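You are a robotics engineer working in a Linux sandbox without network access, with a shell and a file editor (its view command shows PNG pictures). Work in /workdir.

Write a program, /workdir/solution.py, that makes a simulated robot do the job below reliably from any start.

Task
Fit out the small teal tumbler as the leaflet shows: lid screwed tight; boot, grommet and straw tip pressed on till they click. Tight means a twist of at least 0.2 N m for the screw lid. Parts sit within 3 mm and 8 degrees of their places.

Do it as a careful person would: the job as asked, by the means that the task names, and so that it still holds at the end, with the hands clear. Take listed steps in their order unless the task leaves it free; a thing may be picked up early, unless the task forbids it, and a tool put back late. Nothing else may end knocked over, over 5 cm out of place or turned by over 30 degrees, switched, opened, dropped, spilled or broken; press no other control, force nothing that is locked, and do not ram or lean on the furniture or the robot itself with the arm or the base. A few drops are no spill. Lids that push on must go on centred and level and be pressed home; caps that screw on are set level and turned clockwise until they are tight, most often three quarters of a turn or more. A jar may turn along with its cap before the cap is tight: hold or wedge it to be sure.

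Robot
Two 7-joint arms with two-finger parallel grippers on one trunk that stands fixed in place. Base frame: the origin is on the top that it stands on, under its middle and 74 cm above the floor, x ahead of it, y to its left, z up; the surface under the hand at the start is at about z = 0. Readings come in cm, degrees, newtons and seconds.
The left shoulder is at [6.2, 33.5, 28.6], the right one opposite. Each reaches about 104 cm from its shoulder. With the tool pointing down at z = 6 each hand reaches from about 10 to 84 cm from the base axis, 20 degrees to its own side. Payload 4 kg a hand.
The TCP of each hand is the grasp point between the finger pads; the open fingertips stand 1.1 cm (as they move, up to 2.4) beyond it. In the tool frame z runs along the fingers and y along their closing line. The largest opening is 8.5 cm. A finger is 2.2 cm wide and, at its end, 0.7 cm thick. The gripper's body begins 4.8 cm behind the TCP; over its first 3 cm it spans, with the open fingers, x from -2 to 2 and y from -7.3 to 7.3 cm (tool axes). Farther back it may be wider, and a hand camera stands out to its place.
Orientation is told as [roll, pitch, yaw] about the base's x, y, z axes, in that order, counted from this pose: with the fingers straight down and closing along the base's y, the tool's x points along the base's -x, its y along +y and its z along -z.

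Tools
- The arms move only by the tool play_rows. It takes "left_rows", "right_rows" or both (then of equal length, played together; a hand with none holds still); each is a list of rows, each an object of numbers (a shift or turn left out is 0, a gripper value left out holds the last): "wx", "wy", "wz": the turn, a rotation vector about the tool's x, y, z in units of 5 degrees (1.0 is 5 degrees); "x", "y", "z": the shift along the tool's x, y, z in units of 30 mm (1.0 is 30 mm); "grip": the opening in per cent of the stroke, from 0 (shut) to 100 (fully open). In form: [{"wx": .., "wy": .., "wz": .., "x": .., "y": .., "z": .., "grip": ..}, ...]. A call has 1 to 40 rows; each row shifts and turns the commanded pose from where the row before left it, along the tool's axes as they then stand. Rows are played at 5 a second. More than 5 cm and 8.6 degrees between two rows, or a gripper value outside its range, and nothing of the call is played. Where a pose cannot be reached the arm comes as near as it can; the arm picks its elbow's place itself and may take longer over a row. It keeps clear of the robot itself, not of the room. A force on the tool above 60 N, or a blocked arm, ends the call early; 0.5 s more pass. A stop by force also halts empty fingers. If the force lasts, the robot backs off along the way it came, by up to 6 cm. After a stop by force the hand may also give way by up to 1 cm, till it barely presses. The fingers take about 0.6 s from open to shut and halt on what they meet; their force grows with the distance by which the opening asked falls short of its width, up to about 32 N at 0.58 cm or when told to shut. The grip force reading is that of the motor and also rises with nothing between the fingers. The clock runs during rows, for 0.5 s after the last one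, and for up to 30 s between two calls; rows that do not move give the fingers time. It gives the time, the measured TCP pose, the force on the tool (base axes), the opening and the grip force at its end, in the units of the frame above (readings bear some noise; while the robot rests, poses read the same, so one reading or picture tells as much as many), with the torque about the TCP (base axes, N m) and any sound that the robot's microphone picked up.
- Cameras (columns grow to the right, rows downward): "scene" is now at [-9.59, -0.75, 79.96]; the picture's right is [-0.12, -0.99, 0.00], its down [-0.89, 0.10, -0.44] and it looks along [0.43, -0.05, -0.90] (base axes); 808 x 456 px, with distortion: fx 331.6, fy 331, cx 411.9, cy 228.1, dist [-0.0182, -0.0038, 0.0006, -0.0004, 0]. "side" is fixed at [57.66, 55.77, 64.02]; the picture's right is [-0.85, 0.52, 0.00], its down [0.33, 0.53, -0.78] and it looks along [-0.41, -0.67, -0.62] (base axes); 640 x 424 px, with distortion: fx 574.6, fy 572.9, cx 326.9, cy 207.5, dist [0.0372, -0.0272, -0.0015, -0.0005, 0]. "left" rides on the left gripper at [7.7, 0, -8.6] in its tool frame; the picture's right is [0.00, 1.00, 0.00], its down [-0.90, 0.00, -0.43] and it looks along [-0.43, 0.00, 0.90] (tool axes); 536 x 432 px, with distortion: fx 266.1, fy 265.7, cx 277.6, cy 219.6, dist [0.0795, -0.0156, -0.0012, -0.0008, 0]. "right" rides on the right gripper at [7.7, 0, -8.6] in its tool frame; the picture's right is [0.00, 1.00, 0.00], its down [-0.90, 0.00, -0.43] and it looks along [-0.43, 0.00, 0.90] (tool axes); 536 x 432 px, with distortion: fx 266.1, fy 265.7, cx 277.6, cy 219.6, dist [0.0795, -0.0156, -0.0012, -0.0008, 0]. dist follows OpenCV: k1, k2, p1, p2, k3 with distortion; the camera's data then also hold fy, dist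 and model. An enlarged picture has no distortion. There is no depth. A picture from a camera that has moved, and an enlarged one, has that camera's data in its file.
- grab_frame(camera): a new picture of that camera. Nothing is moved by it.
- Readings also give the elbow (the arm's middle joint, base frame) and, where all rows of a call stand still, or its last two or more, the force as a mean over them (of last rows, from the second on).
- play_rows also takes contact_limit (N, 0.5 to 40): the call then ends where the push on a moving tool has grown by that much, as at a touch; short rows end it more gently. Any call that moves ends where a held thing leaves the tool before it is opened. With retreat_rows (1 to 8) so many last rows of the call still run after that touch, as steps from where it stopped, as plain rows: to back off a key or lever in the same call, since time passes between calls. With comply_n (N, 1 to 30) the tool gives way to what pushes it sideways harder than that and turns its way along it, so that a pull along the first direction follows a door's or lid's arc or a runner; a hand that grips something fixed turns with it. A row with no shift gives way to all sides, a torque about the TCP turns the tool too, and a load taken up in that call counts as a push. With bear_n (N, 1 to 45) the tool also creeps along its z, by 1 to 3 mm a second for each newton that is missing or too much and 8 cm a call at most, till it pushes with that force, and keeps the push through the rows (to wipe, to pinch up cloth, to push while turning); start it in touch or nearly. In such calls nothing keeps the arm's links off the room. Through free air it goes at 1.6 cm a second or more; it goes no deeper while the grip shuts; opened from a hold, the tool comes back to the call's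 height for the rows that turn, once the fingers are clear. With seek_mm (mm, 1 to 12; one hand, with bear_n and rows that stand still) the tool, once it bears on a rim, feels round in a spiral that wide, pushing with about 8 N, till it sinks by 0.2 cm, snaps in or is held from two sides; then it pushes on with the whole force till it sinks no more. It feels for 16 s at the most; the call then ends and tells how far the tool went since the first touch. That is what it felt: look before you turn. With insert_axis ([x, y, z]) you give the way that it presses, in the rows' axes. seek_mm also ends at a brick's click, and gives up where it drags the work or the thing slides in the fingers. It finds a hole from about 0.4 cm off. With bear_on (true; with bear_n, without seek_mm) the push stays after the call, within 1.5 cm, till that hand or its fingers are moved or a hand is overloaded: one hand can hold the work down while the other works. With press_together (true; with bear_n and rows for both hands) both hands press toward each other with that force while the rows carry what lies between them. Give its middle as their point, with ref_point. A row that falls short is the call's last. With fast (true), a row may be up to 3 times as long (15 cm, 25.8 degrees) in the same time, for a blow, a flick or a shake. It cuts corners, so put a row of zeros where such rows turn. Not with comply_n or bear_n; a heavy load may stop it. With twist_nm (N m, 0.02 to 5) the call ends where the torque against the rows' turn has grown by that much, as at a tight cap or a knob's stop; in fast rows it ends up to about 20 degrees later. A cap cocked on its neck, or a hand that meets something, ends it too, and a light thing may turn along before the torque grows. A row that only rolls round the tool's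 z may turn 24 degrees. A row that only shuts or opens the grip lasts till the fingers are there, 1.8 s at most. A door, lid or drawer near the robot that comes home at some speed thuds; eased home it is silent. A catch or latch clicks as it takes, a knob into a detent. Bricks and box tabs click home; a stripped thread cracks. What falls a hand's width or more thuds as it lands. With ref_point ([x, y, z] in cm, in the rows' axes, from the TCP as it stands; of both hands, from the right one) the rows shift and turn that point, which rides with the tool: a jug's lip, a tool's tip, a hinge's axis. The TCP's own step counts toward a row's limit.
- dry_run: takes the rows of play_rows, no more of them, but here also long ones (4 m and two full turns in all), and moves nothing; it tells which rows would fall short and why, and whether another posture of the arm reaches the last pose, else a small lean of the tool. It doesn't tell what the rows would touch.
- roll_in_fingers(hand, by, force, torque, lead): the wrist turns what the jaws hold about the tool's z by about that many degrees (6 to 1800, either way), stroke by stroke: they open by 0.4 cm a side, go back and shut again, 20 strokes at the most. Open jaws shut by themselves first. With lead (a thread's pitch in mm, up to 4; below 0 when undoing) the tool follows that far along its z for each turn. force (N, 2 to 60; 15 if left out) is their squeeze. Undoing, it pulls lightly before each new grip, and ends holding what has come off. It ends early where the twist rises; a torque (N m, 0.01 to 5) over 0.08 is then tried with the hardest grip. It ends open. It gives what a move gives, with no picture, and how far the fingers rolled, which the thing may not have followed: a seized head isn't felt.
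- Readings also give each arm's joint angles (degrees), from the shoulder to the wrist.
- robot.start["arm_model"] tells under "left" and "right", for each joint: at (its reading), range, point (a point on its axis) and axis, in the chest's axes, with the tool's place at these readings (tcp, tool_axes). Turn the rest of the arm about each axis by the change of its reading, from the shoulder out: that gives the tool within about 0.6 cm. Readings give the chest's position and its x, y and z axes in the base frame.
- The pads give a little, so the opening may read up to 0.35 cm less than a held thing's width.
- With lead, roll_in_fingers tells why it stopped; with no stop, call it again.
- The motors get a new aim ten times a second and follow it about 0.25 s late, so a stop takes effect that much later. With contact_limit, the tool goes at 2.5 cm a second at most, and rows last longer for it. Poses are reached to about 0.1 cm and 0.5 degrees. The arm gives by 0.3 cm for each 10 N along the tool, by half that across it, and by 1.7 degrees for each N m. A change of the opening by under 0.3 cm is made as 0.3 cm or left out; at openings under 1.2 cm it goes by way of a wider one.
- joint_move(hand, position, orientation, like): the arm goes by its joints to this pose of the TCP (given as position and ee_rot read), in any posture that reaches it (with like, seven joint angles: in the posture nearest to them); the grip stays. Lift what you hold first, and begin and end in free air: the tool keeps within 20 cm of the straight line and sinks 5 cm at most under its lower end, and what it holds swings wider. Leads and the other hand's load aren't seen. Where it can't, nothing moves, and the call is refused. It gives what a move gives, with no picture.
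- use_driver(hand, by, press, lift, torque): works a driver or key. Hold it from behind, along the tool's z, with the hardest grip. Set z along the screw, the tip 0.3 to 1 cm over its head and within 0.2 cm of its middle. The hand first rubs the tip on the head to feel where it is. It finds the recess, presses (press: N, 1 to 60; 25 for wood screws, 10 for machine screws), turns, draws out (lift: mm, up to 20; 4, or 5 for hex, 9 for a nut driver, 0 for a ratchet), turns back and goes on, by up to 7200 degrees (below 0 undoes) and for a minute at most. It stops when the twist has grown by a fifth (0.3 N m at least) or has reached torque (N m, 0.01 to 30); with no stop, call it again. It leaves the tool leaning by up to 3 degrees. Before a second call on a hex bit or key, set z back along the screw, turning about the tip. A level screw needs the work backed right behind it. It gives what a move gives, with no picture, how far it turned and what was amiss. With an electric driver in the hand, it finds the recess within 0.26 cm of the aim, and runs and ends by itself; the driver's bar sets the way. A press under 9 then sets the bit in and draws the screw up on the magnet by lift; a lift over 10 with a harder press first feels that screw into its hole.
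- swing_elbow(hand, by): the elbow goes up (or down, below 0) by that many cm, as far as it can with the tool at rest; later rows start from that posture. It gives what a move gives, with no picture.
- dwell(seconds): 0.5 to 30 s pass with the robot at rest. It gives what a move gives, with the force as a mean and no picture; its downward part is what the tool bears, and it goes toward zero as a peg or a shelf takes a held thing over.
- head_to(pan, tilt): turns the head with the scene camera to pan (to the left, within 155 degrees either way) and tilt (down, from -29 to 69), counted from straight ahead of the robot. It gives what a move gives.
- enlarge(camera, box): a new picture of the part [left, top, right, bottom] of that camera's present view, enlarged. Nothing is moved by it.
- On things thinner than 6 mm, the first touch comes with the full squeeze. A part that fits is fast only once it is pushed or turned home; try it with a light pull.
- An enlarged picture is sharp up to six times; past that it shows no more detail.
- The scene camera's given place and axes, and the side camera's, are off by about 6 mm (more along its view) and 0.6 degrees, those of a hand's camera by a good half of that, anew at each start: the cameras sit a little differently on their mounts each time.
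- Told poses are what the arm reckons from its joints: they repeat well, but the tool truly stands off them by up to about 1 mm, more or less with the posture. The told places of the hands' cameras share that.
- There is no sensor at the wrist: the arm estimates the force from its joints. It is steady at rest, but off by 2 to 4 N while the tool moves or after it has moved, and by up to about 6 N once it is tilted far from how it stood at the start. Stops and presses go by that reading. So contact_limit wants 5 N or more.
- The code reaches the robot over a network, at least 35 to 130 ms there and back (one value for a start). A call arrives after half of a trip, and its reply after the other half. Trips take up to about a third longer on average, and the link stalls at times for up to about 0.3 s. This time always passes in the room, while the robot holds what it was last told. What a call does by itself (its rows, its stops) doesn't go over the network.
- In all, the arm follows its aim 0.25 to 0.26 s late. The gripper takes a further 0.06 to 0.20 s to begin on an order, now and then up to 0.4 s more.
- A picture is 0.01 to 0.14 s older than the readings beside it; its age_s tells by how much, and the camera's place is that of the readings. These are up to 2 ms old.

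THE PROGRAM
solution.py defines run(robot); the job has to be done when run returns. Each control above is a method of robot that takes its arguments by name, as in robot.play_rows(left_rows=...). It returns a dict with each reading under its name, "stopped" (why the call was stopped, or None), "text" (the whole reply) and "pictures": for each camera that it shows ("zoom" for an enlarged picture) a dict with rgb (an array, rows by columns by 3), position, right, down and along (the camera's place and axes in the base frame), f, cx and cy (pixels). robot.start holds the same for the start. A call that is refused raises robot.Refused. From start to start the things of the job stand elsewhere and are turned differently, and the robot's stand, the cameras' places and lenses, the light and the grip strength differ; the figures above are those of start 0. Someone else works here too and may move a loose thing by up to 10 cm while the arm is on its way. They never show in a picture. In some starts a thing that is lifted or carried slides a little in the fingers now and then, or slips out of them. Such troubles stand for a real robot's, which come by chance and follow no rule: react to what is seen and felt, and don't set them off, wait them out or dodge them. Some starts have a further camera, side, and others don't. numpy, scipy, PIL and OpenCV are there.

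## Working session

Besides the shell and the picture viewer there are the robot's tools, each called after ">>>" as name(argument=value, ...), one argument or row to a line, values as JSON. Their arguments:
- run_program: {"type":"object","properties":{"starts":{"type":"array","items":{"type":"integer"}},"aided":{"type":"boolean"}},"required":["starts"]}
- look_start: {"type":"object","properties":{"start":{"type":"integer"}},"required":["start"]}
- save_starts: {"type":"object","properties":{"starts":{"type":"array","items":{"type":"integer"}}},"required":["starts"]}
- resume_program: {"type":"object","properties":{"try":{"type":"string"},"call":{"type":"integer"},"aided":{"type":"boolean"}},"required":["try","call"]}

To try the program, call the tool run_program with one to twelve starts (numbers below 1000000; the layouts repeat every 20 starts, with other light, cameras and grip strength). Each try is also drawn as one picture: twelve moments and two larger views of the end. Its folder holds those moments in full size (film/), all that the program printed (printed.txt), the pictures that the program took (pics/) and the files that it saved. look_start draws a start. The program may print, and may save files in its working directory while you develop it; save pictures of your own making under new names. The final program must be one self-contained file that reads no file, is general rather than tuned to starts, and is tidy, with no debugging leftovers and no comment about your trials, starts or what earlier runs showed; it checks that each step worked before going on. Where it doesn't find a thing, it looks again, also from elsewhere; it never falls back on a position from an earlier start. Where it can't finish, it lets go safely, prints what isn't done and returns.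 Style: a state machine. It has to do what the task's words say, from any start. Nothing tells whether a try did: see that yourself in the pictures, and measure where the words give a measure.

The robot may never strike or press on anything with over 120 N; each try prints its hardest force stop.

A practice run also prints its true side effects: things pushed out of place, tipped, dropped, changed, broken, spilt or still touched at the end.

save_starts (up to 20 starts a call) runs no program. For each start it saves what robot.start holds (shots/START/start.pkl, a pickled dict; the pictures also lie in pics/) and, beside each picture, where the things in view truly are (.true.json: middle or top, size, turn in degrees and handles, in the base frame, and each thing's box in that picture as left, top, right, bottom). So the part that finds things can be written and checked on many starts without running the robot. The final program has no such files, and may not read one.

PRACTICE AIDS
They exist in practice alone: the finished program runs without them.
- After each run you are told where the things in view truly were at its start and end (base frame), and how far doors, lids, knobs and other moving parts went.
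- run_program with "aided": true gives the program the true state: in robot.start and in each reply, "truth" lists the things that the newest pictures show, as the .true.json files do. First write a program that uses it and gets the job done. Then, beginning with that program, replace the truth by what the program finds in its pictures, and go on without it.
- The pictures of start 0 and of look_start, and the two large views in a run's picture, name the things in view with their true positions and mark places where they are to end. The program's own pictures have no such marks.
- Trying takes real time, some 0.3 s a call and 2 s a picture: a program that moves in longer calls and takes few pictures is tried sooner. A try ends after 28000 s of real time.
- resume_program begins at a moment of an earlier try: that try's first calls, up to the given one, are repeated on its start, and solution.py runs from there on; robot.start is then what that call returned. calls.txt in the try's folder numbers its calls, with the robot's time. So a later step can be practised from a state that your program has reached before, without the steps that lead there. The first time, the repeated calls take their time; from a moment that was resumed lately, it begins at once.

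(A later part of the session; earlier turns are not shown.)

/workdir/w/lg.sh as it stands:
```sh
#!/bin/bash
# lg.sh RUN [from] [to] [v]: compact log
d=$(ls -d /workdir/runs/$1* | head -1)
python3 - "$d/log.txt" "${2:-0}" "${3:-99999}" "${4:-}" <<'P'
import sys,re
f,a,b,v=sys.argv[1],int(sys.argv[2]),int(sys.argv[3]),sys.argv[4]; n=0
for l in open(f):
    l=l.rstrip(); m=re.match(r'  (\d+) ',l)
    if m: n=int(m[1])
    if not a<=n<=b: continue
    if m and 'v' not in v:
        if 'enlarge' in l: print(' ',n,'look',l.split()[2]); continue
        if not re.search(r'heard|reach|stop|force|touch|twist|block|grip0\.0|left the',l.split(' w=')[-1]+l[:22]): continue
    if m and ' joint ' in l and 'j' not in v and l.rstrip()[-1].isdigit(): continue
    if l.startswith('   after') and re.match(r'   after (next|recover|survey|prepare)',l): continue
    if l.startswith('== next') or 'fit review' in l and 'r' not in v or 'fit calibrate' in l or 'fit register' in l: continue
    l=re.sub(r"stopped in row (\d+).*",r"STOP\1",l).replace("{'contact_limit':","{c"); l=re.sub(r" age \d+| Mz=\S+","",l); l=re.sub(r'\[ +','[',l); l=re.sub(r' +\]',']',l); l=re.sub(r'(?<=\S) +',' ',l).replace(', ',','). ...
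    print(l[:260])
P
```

```bash
cd /workdir; w/lg.sh 031_start334 511 812 | cut -c1-170 | grep "look_for 0\|==\|!!\|pick:\|after inspect" | grep -v "recover\|survey" | head -70; w/lg.sh 031_start322 356 530 | cut -c1-170 | grep "look_for 0.* daisy\|==\|!!\|pick:\|after inspect" | grep -v "recover\|survey" | head -50
```

```text
!! tip: the left arm was stopped: the held thing left the tool (forced)
     look_for 0.57 tip at [16.31 -6.16 3.9] err [4.61 -13.36 3.3] tilt 6.0/95
== inspect tip [521]
     look_for 0.38 tip at [17.16 -6.35 3.39] err [5.46 -13.55 2.79] tilt 164.1/95
     look_for 0.27 tip at [17.17 -6.33 3.31] err [5.47 -13.53 2.71] tilt 168.1/95
     look_for 0.38 tip at [17.16 -6.35 3.39] err [5.46 -13.55 2.79] tilt 164.1/95
     look_for 0.33 tip at [17.01 -6.34 3.13] err [5.31 -13.54 2.53] tilt 10.3/95
   after inspect cpu 4.2: tip: none
!! tip: it is not where it was seen
== search tip [540]
     look_for 0.52 tip at [14.59 -11.77 3.96] err [2.89 -18.97 3.36] tilt 10.6/95
== inspect tip [544]
     look_for 0.35 tip at [14.6 -11.59 3.07] err [2.9 -18.79 2.47] tilt 167.5/95
     look_for 0.29 tip at [14.48 -11.5 3.49] err [2.78 -18.7 2.89] tilt 165.0/95
     look_for 0.46 tip at [15.99 -6.59 3.17] err [4.29 -13.79 2.57] tilt 13.8/95
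     look_for 0.34 tip at [16.04 -6.59 3.06] err [4.34 -13.79 2.46] tilt 12.0/95
   after inspect cpu 5.2: tip: none
!! tip: it is not where it was seen
== search tip [559]
     look_for 0.19 tip at [11.92 -27.71 0.67] err [0.22 -34.91 0.07] tilt 86.0/95
     look_for 0.29 tip at [30.5 -20.25 2.44] err [18.8 -27.45 1.84] tilt 88.3/95
     look_for 0.78 tip at [11.63 7. 0.67] err [-0.07 -0.2 0.07] tilt 92.3/95
== inspect tip [574]
     look_for 0.17 tip at [11.61 7.05 0.64] err [-0.09 -0.15 0.04] tilt 90.0/95
     look_for 0.17 tip at [11.61 7.05 0.64] err [-0.09 -0.15 0.04] tilt 90.0/95
   after inspect cpu 2.4: tip: none
!! tip: it is not where it was seen
== search tip [596]
     look_for 0.28 tip at [17.58 4.28 0.66] err [5.88 -2.92 0.06] tilt 90.0/95
     look_for 0.00 tip at [14.86 -14.08 0.65] err [3.16 -21.28 0.05] tilt 90.0/95
     look_for 0.33 tip at [17.41 27.8 2.45] err [5.71 20.6 1.85] tilt 90.1/95
     look_for 0.28 tip at [16.87 -8.01 3.92] err [5.17 -15.21 3.32] tilt 12.2/95
     look_for 0.25 tip at [51.23 -14.17 0.65] err [39.53 -21.37 0.05] tilt 90.7/95
     look_for 0.20 tip at [31.42 -16.97 2.44] err [19.72 -24.17 1.84] tilt 93.7/95
     look_for 0.27 tip at [53.91 35.32 0.56] err [42.21 28.12 -0.04] tilt 90.0/95
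     look_for 0.28 tip at [16.91 36.13 2.45] err [5.21 28.93 1.85] tilt 90.0/95
     look_for 0.02 tip at [47.66 -24.89 0.65] err [35.96 -32.09 0.05] tilt 90.0/95
     look_for 0.20 tip at [34.59 -44.12 0.65] err [22.89 -51.32 0.05] tilt 90.0/95
!! tip: the tip is nowhere to be seen
== check tip [674]
!! tip: it is not seen in its place
== check tip [679]
!! tip: it is not seen in its place
     look_for 0.57 tip at [16.22 -6.41 3.12] err [4.52 -13.61 2.52] tilt 7.0/95
== inspect tip [690]
     look_for 0.47 tip at [16.09 -6.97 3.04] err [4.39 -14.17 2.44] tilt 10.4/95
     look_for 0.34 tip at [15.9 -7.02 3.24] err [4.2 -14.22 2.64] tilt 12.0/95
     look_for 0.40 tip at [14.51 -12. 3.57] err [2.81 -19.2 2.97] tilt 164.3/95
     look_for 0.30 tip at [14.8 -11.93 3.24] err [3.1 -19.13 2.64] tilt 18.9/95
   after inspect cpu 4.2: tip: none
!! tip: it is not where it was seen
== search tip [709]
     look_for 0.51 tip at [14.5 -12.2 3.16] err [2.8 -19.4 2.56] tilt 171.3/95
== inspect tip [713]
     look_for 0.43 tip at [14.89 -12.7 3.11] err [3.19 -19.9 2.51] tilt 166.2/95
     look_for 0.44 tip at [14.8 -13.08 4.04] err [3.1 -20.28 3.44] tilt 165.2/95
   after inspect cpu 2.3: tip at [14.8 -13.08 4.04] err [3.1 -20.28 3.44] tilt 165.2/95
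== pick tip [718]
     fit pick:tip score 0.12 shown 1.00 step [0.35 -0.25 0.] [2.46 -0.51 -0.21]
!! tip: it has moved
     look_for 0.40 tip at [15.4 -11.28 3.94] err [3.7 -18.48 3.34] tilt 8.2/95
     look_for 0.43 tip at [56.98 -51.52 0.66] err [45.28 -58.72 0.06] tilt 88.6/95
== inspect tip [735]
     look_for 0.38 tip at [55.77 -49.77 1.11] err [44.07 -56.97 0.51] tilt 174.3/95
     look_for 0.56 tip at [54.84 -51.43 0.4] err [43.14 -58.63 -0.2] tilt 89.9/95
   after inspect cpu 2.1: tip at [54.78 -51.39 0.65] err [43.08 -58.59 0.05] tilt 90.0/95
== pick tip [741]
     fit pick:tip score 0.14 shown 1.00 step [-0.23 -0.47 0.] [-0. 0. -1.02]
!! tip: it has moved
     look_for 0.51 tip at [15.39 -11.62 3.14] err [3.69 -18.82 2.54] tilt 12.2/95
!! FORCED DROP daisy [28.34 -30.59 8.92]
!! daisy: it slipped out of the fingers
     look_for 0.25 daisy at [15.8 40.97 0.52] err [-13.5 71.47 -2.78] tilt 0.0/49
     look_for 0.49 daisy at [16.33 39.53 1.68] err [-12.97 70.03 -1.62] tilt 87.6/49
== inspect daisy [370]
     look_for 0.10 daisy at [18.89 39.17 1.73] err [-10.41 69.67 -1.57] tilt 89.5/49
     look_for 0.20 daisy at [10.3 31.54 1.15] err [-19. 62.04 -2.15] tilt 30.0/49
   after inspect cpu 16.3: daisy: none
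!! daisy: it is not where it was seen
== search daisy [383]
     look_for 0.40 daisy at [22.34 48.12 1.66] err [-6.96 78.62 -1.64] tilt 95.4/49
     look_for 0.37 daisy at [24.13 29.23 1.58] err [-5.17 59.73 -1.72] tilt 90.0/49
     look_for 0.32 daisy at [20.37 17.58 1.75] err [-8.93 48.08 -1.55] tilt 106.0/49
     look_for 0.18 daisy at [44.84 15.07 1.32] err [15.54 45.57 -1.98] tilt 30.0/49
     look_for 0.29 daisy at [27.43 2.15 1.6] err [-1.87 32.65 -1.7] tilt 90.0/49
     look_for 0.21 daisy at [32.81 -10.2 1.76] err [3.51 20.3 -1.54] tilt 83.5/49
     look_for 0.32 daisy at [11.32 -20.34 1.7] err [-17.98 10.16 -1.6] tilt 90.0/49
     look_for 0.35 daisy at [25.23 -21.33 1.8] err [-4.07 9.17 -1.5] tilt 90.0/49
     look_for 0.31 daisy at [33.15 -20.62 1.75] err [3.85 9.88 -1.55] tilt 89.9/49
     look_for 0.30 daisy at [29.42 -30.6 3.53] err [0.12 -0.1 0.23] tilt 90.0/49
!! daisy: the daisy is nowhere to be seen
== check daisy [446]
!! daisy: it is not seen in its place
== check daisy [458]
!! daisy: it is not seen in its place
     look_for 0.27 daisy at [28.75 -30.17 2.24] err [-0.55 0.33 -1.06] tilt 10.9/49
     look_for 0.54 daisy at [16.65 39.85 1.78] err [-12.65 70.35 -1.52] tilt 89.9/49
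== inspect daisy [479]
     look_for 0.22 daisy at [17.81 40.14 1.75] err [-11.49 70.64 -1.55] tilt 85.6/49
     look_for 0.25 daisy at [21.05 36.78 1.77] err [-8.25 67.28 -1.53] tilt 90.0/49
   after inspect cpu 17.5: daisy: none
!! daisy: it is not where it was seen
== search daisy [494]
     look_for 0.36 daisy at [21.16 48.84 1.7] err [-8.14 79.34 -1.6] tilt 88.5/49
     look_for 0.36 daisy at [24.52 30.41 1.58] err [-4.78 60.91 -1.72] tilt 90.0/49
     look_for 0.28 daisy at [21.54 14.1 3.46] err [-7.76 44.6 0.16] tilt 89.0/49
     look_for 0.30 daisy at [42.27 21.22 1.75] err [12.97 51.72 -1.55] tilt 99.2/49
     look_for 0.35 daisy at [25.67 -10.97 1.75] err [-3.63 19.53 -1.55] tilt 85.8/49
     look_for 0.23 daisy at [32.13 2.83 1.92] err [2.83 33.33 -1.38] tilt 90.0/49
     look_for 0.30 daisy at [26.55 -16.55 1.87] err [-2.75 13.95 -1.43] tilt 90.0/49
```

```bash
cd /workdir; ls; wc -l src/*; cat build.sh; ls w | head -80
```

```text
__pycache__
build.sh
dev
mont.py
pics
runs
shots
show.sh
solution.py
src
start0
w
    20 src/00_head.py
    90 src/10_geometry.py
   107 src/20_kinematics.py
   184 src/30_shapes.py
   219 src/40_vision.py
   181 src/42_things.py
    93 src/44_find.py
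   276 src/46_room.py
   327 src/50_arm.py
   257 src/60_plans.py
   598 src/70_job.py
  2352 total
#!/bin/bash
# build.sh [dev [RUN:CALL|- [stop expression] [extra file]]]
cd /workdir; cat src/*.py > solution.py
if [ "$1" = dev ]; then
  cat dev/harness.py >> solution.py
  if [ -n "$2" ] && [ "$2" != - ]; then
    f=$(ls -t runs/${2%:*}*/state_$(printf %04d ${2#*:})_*.pkl | head -1); echo $f
    python3 -c "import zlib,base64,sys; print('\n_RESUME =',base64.b64encode(zlib.compress(open('$f','rb').read())))" >> solution.py
  fi
  [ -n "$3" ] && printf '\n_STOP = """%s"""\n' "$3" >> solution.py
  [ -n "$4" ] && cat "$4" >> solution.py
fi
python3 -m py_compile solution.py && wc -l solution.py
a.png
a1.py
a2.py
all.txt
b.png
cal.pkl
cal.py
dm.py
e.py
e1.py
e2.py
e27.py
e28.py
e29.py
e3.py
e30.py
e4.py
e5.py
ed.py
fm.py
grid.png
k.py
lay.py
leaf.png
lg.sh
m.png
m1.png
pm.py
src_before_027
st.py
stat.py
t1.py
t10.py
t11.py
t12.py
t13.py
t14.py
t15.py
t16.py
t17.py
t18.py
t19.py
t2.py
t20.py
t21.py
t22.py
t3.py
t4.py
t5.py
t6.py
t7.py
t8.py
t9.py
topview.py
truthlib.py
vt.py
vw.py
x.py
```

```bash
cd /workdir; cat src/00_head.py src/10_geometry.py src/20_kinematics.py src/30_shapes.py
```

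```text
"""Fits out the teal tumbler as its leaflet shows."""
import contextlib
import copy
import enum
import functools
import warnings
from types import SimpleNamespace

import cv2
import numpy as np
from numpy.linalg import inv, norm
from scipy.sparse.csgraph import dijkstra
from scipy.spatial import cKDTree
from scipy.spatial.transform import Rotation


class Trouble(Exception):
    """A step went wrong and has to be begun anew."""


# --------------------------------------------------------------------------- geometry
# A pose is a 4 x 4 matrix, or a stack of them. Lengths are in cm, angles in degrees.

UP = np.array([0., 0., 1.])
HANG = np.diag([-1., 1., -1., 1.])      # the tool, fingers down, at roll = pitch = yaw = 0


def unit(v):
    v = np.asarray(v, float)
    return v / np.maximum(norm(v, axis=-1, keepdims=True), 1e-9)


def shift(x=0., y=0., z=0.):
    x, y, z = np.broadcast_arrays(x, y, z)
    pose = np.tile(np.eye(4), x.shape + (1, 1))
    pose[..., :3, 3] = np.stack([x, y, z], -1)
    return pose


def turn(axis, angle):
    """A turn about 'x', 'y' or 'z'."""
    angle = np.radians(angle)
    i, j = {'x': (1, 2), 'y': (2, 0), 'z': (0, 1)}[axis]
    pose = np.tile(np.eye(4), np.shape(angle) + (1, 1))
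    pose[..., i, i] = pose[..., j, j] = np.cos(angle)
    pose[..., j, i] = np.sin(angle)
    pose[..., i, j] = -np.sin(angle)
    return pose


def nudge(step):
    """The pose made of a shift (step[:3]) and a rotation vector in radians (step[3:])."""
    pose = shift(*step[:3])
    pose[:3, :3] = Rotation.from_rotvec(step[3:]).as_matrix()
    return pose


def frame(origin, z, x=(1., 0.01, 0.02)):
    """The pose at origin with this z axis, and its x axis as near to x as can be."""
    z = unit(z)
    y = unit(np.cross(z, x))
    pose = shift(*origin)
    pose[:3, :3] = np.column_stack([np.cross(y, z), y, z])
    return pose


def carry(pose, points):
    """Points (n x 3) given in the frame of each pose, in the outer frame."""
    return points @ np.swapaxes(pose[..., :3, :3], -1, -2) + pose[..., None, :3, 3]


def pairs(a, b):
    """Every product of a pose of the stack a with a pose of the stack b."""
    return (np.reshape(a, (-1, 1, 4, 4)) @ np.reshape(b, (1, -1, 4, 4))).reshape(-1, 4, 4)


def between(a, b):
    """The angle between two directions."""
    return np.degrees(np.arccos(np.clip(np.sum(unit(a) * unit(b), -1), -1, 1)))


def azimuth(v):
    return np.degrees(np.arctan2(v[..., 1], v[..., 0]))


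def wrap(angle, period=360.):
    return (angle + period / 2) % period - period / 2


class Solid:
    """A box, or a cylinder about z, that the arms keep clear of."""

    def __init__(self, pose, half_size, cylinder=False):
        self.pose, self.half, self.cylinder = pose, np.array(half_size, float), cylinder

    def distance(self, points):
        local = np.abs((points - self.pose[:3, 3]) @ self.pose[:3, :3])
        if self.cylinder:
            local = np.stack([np.hypot(local[..., 0], local[..., 1]), local[..., 2]], -1)
        over = local - self.half
        return norm(np.maximum(over, 0), axis=-1) + np.minimum(over.max(-1), 0)

    def moved(self, pose):
        return Solid(pose @ self.pose, self.half, self.cylinder)


def rod(radius, bottom, top, x=0., y=0.):
    return Solid(shift(x, y, (bottom + top) / 2), (radius, (top - bottom) / 2), cylinder=True)


# --------------------------------------------------------------------------- the arms' build

SIDES = {'left': 1., 'right': -1.}
UPPER_ARM, FOREARM, HAND = 42.08, 31.45, 30.95
JOINT_RANGE = np.array([175., 126., 175., 145., 175., 117., 175.])
JOINT_RESERVE = np.array([25., 15., 25., 8., 25., 12., 25.])
SWINGS = np.arange(-45., 76., 15.)      # of the elbow, outward about the shoulder-wrist line
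STROKE = 8.5
PAD_WIDTH, PAD_LENGTH, PAD_THICKNESS = 2.2, 3.75, 0.7


def shoulder(side):
    return np.array([6., 33. * SIDES[side], 28.58])


def forward(side, joints):
    """Elbow, wrist and tool pose for joint angles."""
    s, q = SIDES[side], np.moveaxis(joints, -1, 0)
    upper = shift(*shoulder(side)) @ turn('z', -s * q[0]) @ turn('y', q[1])
    upper = upper @ shift(0, 1.18 * s, UPPER_ARM)
    fore = upper @ turn('z', s * q[2]) @ turn('y', q[3]) @ shift(0, -1.28 * s, FOREARM)
    tool = fore @ turn('z', s * q[4]) @ turn('y', q[5]) @ turn('z', s * q[6] + 180)
    return upper[..., :3, 3], fore[..., :3, 3], tool @ shift(z=HAND)


def inverse(side, tool, swing):
    """Joint angles, elbow up, for tool poses and swings of the elbow."""
    s, swing = SIDES[side], np.radians(swing)[..., None]
    wrist = tool[..., :3, 3] - HAND * tool[..., :3, 2] - shoulder(side) + 0 * swing
    reach = wrist
    for _ in range(3):
        along = unit(reach)
        length = np.clip(norm(reach, axis=-1, keepdims=True),
                         15., UPPER_ARM + FOREARM - 0.01)
        lift = np.arccos((UPPER_ARM ** 2 + length ** 2 - FOREARM ** 2) / (2 * UPPER_ARM * length))
        up = unit(UP - along * along[..., 2:])
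        across = np.cos(swing) * up + np.sin(swing) * s * np.cross(up, along)
        upper = np.cos(lift) * along + np.sin(lift) * across
        q1, q2 = azimuth(upper), between(upper, UP)
        first = turn('z', q1) @ turn('y', q2)
        fore = np.einsum('...ji,...j->...i', first[..., :3, :3], along * length - UPPER_ARM * upper)
        q3, q4 = azimuth(fore), between(fore, UP)
        second = first @ turn('z', q3) @ turn('y', q4)
        reach = wrist - 1.18 * s * first[..., :3, 1] + 1.28 * s * second[..., :3, 1]
    rest = np.swapaxes(second[..., :3, :3], -1, -2) @ tool[..., :3, :3]
    q5, q6 = azimuth(rest[..., 2]), between(rest[..., 2], UP)
    q7 = np.degrees(np.arctan2(-rest[..., 2, 1], rest[..., 2, 0]))
    return np.stack([-s * q1, q2, s * q3, q4, s * q5, q6, s * q7], -1)


def strain(joints):
    """A cost that grows toward the joints' stops and the singular postures."""
    room = JOINT_RANGE - np.abs(joints)
    cost = np.sum(np.maximum(0, 1 - room / JOINT_RESERVE) ** 2, -1)
    for joint, least in ((1, 25.), (3, 45.), (5, 20.)):
        cost = cost + 2 * np.maximum(0, 1 - joints[..., joint] / least) ** 2
    return np.where((room.min(-1) < 2) | (joints[..., 3] < 15), np.inf, cost)


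def fingertip(opening):
    """How far the fingertips stand beyond the TCP."""
    return 1.1 + 5.715 * (np.sqrt(1 - (opening / 11.43 - 0.1) ** 2) - 0.766)


def hand_balls(opening):
    """Balls (x, y, z, radius in the tool frame) that cover the gripper and the wrist."""
    h, e = opening / 2, fingertip(opening)
    finger = [(x, h + 0.35, e - 0.35, 0.36) for x in (-0.75, 0., 0.75)]
    finger += [(x, h + 0.7, e - back, 0.7) for x in (-0.45, 0.45) for back in (1.2, 2.2, 3.2)]
    for x in (-0.7, 0.7):
        finger += [(x, h + 0.6, e - 5., 1.2), (x, h + 2., e - 4.9, 1.2), (x, 5.9, -7.6, 1.3),
                   (x, h / 2 + 3.9, e / 2 - 6.2, 1.2), (x, 2.3, -7.5, 2.2)]
    body = [(0, 0, -11.5, 4.), (0, 0, -15.5, 4.2), (0, 0, -20, 4.3), (0, 0, -25.5, 4.7),
            (0, 0, -HAND, 5.), (8.3, 0, -11.2, 2.2), (5.3, 0, -13, 1.2), (-4.4, 0, -11.4, 2.4)]
    body += [(6.6, y, -17, 2.3) for y in (-3, 0, 3)]
    return np.array(finger + [(x, -y, z, r) for x, y, z, r in finger] + body)


def link_balls(side, joints):
    """Balls (base frame) that cover the upper arm and the forearm."""
    elbow, wrist, _ = forward(side, joints)
    centres = [shoulder(side) + (elbow - shoulder(side)) * t for t in (0.2, 0.4, 0.6, 0.8, 1.)]
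    centres += [elbow + (wrist - elbow) * t for t in (0.2, 0.4, 0.6, 0.8)]
    centres = np.stack(centres, -2)
    return np.concatenate([centres, np.full(centres.shape[:-1] + (1,), 5.3)], -1)


def place_balls(pose, balls):
    centres = carry(pose, balls[:, :3])
    return np.concatenate([centres, np.broadcast_to(balls[:, 3:], centres.shape[:-1] + (1,))], -1)


def gap_to_solids(balls, solids):
    gap = balls[..., 2]
    for solid in solids:
        gap = np.minimum(gap, solid.distance(balls[..., :3]))
    return np.min(gap - balls[..., 3], -1)


def gap_to_balls(balls, others):
    a, b = balls[..., :3], others[..., :3]
    square = (np.sum(a * a, -1)[..., :, None] + np.sum(b * b, -1)[..., None, :]
              - 2 * a @ np.swapaxes(b, -1, -2))
    gap = np.sqrt(np.maximum(square, 0)) - balls[..., :, None, 3] - others[..., None, :, 3]
    return gap.min((-1, -2))


# --------------------------------------------------------------------------- shapes as a camera sees them
# A body gives its outline from an eye as rows of: point (3), tangent (3), outward normal (3),
# weight. It also tells which points it hides from that eye.

def spin(section, angles):
    """Vectors (r, z) of a section, turned about z."""
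    return np.column_stack([section[:, 0] * np.cos(angles), section[:, 0] * np.sin(angles), section[:, 1]])


def share_out(counts):
    """For so many samples on each piece: every sample's piece, and its place (0 to 1) along it."""
    piece = np.repeat(np.arange(len(counts)), counts)
    return piece, (np.arange(len(piece)) % counts[piece] + 0.5) / counts[piece]


class Body:
    pose, back = np.eye(4), np.eye(3)

    def moved(self, pose):
        body = copy.copy(self)
        body.pose = pose @ self.pose
        body.back = inv(body.pose[:3, :3].T)
        return body

    def local(self, points):
        return (points - self.pose[:3, 3]) @ self.back

    def rows(self, points, tangents, normals, weights):
        turned = self.pose[:3, :3].T
        return np.column_stack([carry(self.pose, points), tangents @ turned, normals @ turned, weights])

    def hides(self, points, eye):
        return np.zeros(len(points), bool)


class Wires(Body):
    """Lines on a body that hides nothing; each is a list of corners."""

    def __init__(self, lines):
        self.starts = np.concatenate([line[:-1] for line in lines], dtype=float)
        self.ways = np.concatenate([np.diff(line, axis=0) for line in lines], dtype=float)

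    def sample(self, spacing):
        k, along = share_out((norm(self.ways, axis=1) / spacing).astype(int) + 1)
        return k, self.starts[k] + along[:, None] * self.ways[k], unit(self.ways[k])

    def outline(self, eye, spacing):
        k, points, tangents = self.sample(spacing)
        return self.rows(points, tangents, 0 * points, np.ones(len(k)))


class Block(Wires):
    """A box about the origin."""

    def __init__(self, *half_size):
        self.half = np.array(half_size)
        axes = np.eye(3)
        self.faces = np.array([(a * axes[k - 1], b * axes[k - 2])
                               for k in range(3) for a in (-1, 1) for b in (-1, 1)])
        super().__init__([[(f + g + end * np.cross(f, g)) * self.half for end in (-1, 1)] for f, g in self.faces])

    def outline(self, eye, spacing):
        k, points, tangents = self.sample(spacing)
        facing = np.einsum('nij,nj->ni', self.faces[k], self.local(eye) - points) > 0
        weights = np.where(facing.all(1), 0.5, 1.)
        return self.rows(points, tangents, unit(self.faces[k].sum(1)), weights)[facing.any(1)]

    def skin(self, spacing):
        """Points spread over the top, a hair above it."""
        x, y = np.meshgrid(*(np.arange(spacing / 2 - half, half, spacing) for half in self.half[:2]))
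        return carry(self.pose, np.column_stack([x.ravel(), y.ravel(), np.full(x.size, self.half[2] + 0.02)]))

    def hides(self, points, eye):
        start = self.local(points)
        way = self.local(eye) - start + 1e-9
        near, far = np.sort([(-self.half - start) / way, (self.half - start) / way], 0)
        return np.maximum(near.max(-1), 0) < np.minimum(far.min(-1), 1)


class Lathe(Body):
    """A body of revolution about z, from the corners (r, z) of its section, anticlockwise."""

    def __init__(self, *corners):
        self.corners = np.array(corners, float)
        self.sides = np.roll(self.corners, -1, 0) - self.corners
        self.lengths = norm(self.sides, axis=1)
        self.normals = unit(self.sides[:, ::-1] * [1, -1])
        self.bends = between(np.roll(self.normals, 1, 0), self.normals)

    def outline(self, eye, spacing):
        eye = self.local(eye)
        return np.concatenate([self._rims(eye, spacing), self._flanks(eye, spacing)])

    def _rims(self, eye, spacing):
        radii = self.corners[:, 0]
        counts = np.clip(2 * np.pi * radii / spacing, 12, 120) * (radii > 0) * (self.bends > 25)
        k, angles = share_out(counts.astype(int))
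        angles = 2 * np.pi * angles
        sight = np.column_stack([eye[0] * np.cos(angles) + eye[1] * np.sin(angles), eye[2] + 0 * angles])
        before, after = (np.sum((sight - self.corners[k]) * self.normals[side], 1) > 0 for side in (k - 1, k))
        weights = np.where(before != after, 1., np.minimum(0.6, self.bends[k] / 130))
        tangents = np.column_stack([-np.sin(angles), np.cos(angles), 0 * angles])
        normals = spin(unit(self.normals[k - 1] + self.normals[k]), angles)
        return self.rows(spin(self.corners[k], angles), tangents, normals, weights)[before | after]

    def _flanks(self, eye, spacing):
        (r, z), (out, up) = self.corners.T, self.normals.T
        cosine = (r - up / np.maximum(out, 0.3) * (eye[2] - z)) / max(np.hypot(*eye[:2]), 1e-6)
        counts = (self.lengths / spacing + 0.5) * (out > 0.3) * (np.abs(cosine) < 1)
        k, along = (np.tile(values, 2) for values in share_out(counts.astype(int)))
        angles = np.arctan2(eye[1], eye[0]) + np.repeat([-1, 1], len(k) // 2) * np.arccos(cosine[k])
        return self.rows(spin(self.corners[k] + along[:, None] * self.sides[k], angles),
                         spin(unit(self.sides[k]), angles), spin(self.normals[k], angles), np.ones(len(k)))

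    def skin(self, spacing):
        """Points spread evenly over the surface, a hair above it."""
        k, along = share_out((self.lengths / spacing + 0.8).astype(int))
        rings = self.corners[k] + along[:, None] * self.sides[k] + 0.02 * self.normals[k]
        k, angles = share_out((2 * np.pi * np.abs(rings[:, 0]) / spacing).astype(int))
        return carry(self.pose, spin(rings[k], 2 * np.pi * angles))

    def hides(self, points, eye):
        start = self.local(points)[:, None]
        way = self.local(eye) - start
        rise = np.where(np.abs(self.sides[:, 1]) < 1e-3, 1e-3, self.sides[:, 1])
        height = (start[..., 2] - self.corners[:, 1]) / rise
        climb = way[..., 2] / rise
        radius, growth = self.corners[:, 0] + height * self.sides[:, 0], climb * self.sides[:, 0]
        a = np.sum(way[..., :2] ** 2, -1) - growth ** 2
        b = np.sum(way[..., :2] * start[..., :2], -1) - radius * growth
        square = b * b - a * (np.sum(start[..., :2] ** 2, -1) - radius ** 2)
        hidden = np.zeros(len(points), bool)
        for sign in (-1, 1):
            t = (sign * np.sqrt(np.abs(square)) - b) / np.where(a == 0, 1e-9, a)
            share = height + t * climb
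            hidden |= np.any((square > 0) & (t > 0) & (t < 1) & (share >= 0) & (share <= 1), 1)
        return hidden


def drum(radius, bottom, top):
    return Lathe((0, bottom), (radius, bottom), (radius, top), (0, top))


def tube(radius, *corners):
    return [drum(radius, 0, norm(b - a)).moved(frame(a, b - a))
            for a, b in zip(np.array(corners), np.array(corners[1:]))]


def moved(bodies, pose):
    return [body.moved(pose) for body in bodies]


def in_sight(points, eye, bodies):
    seen = np.ones(len(points), bool)
    for body in bodies:
        seen[seen] = ~body.hides(points[seen], eye)
    return seen


def pad_edges(opening):
    """The edges of the finger pads that the hand's own camera sees, in the tool frame."""
    half, end, radius = 1.09, fingertip(opening), 0.47
    arc = np.radians([0, 25, 50, 70, 90])
    nose = list(zip(half - radius + radius * np.cos(arc), end - radius + radius * np.sin(arc)))
    root = end - PAD_LENGTH
    face = [(half, root)] + nose + [(-x, z) for x, z in nose[::-1]] + [(-half, root)]
    lines = []
    for side in (-1, 1):
        inner, seam, outer = side * (opening / 2 + np.array([0.01, 0.17, 0.67]))
        lines += [[(x, inner, z) for x, z in face],
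                  [(half, seam, root), (half, seam, end - radius)],
                  [(half, outer, root), (half, outer, end - radius)],
                  [(half, seam, root), (half, outer, root)],
                  [(nose[1][0], y, nose[1][1]) for y in (inner, outer)]]
    return Wires(lines)


def finger_blocks(opening):
    """Boxes that hide about as much as the fingers do, in the tool frame."""
    links = ((0.33, 1.87, (1.1, 0.33, 1.87)), (0.95, 2.8, (0.8, 0.35, 2.2)), (1.6, 6.5, (1.9, 1.5, 2.7)))
    return [Block(*half).moved(shift(0, side * (opening / 2 + out), fingertip(opening) - back))
            for side in (-1, 1) for out, back, half in links]
```

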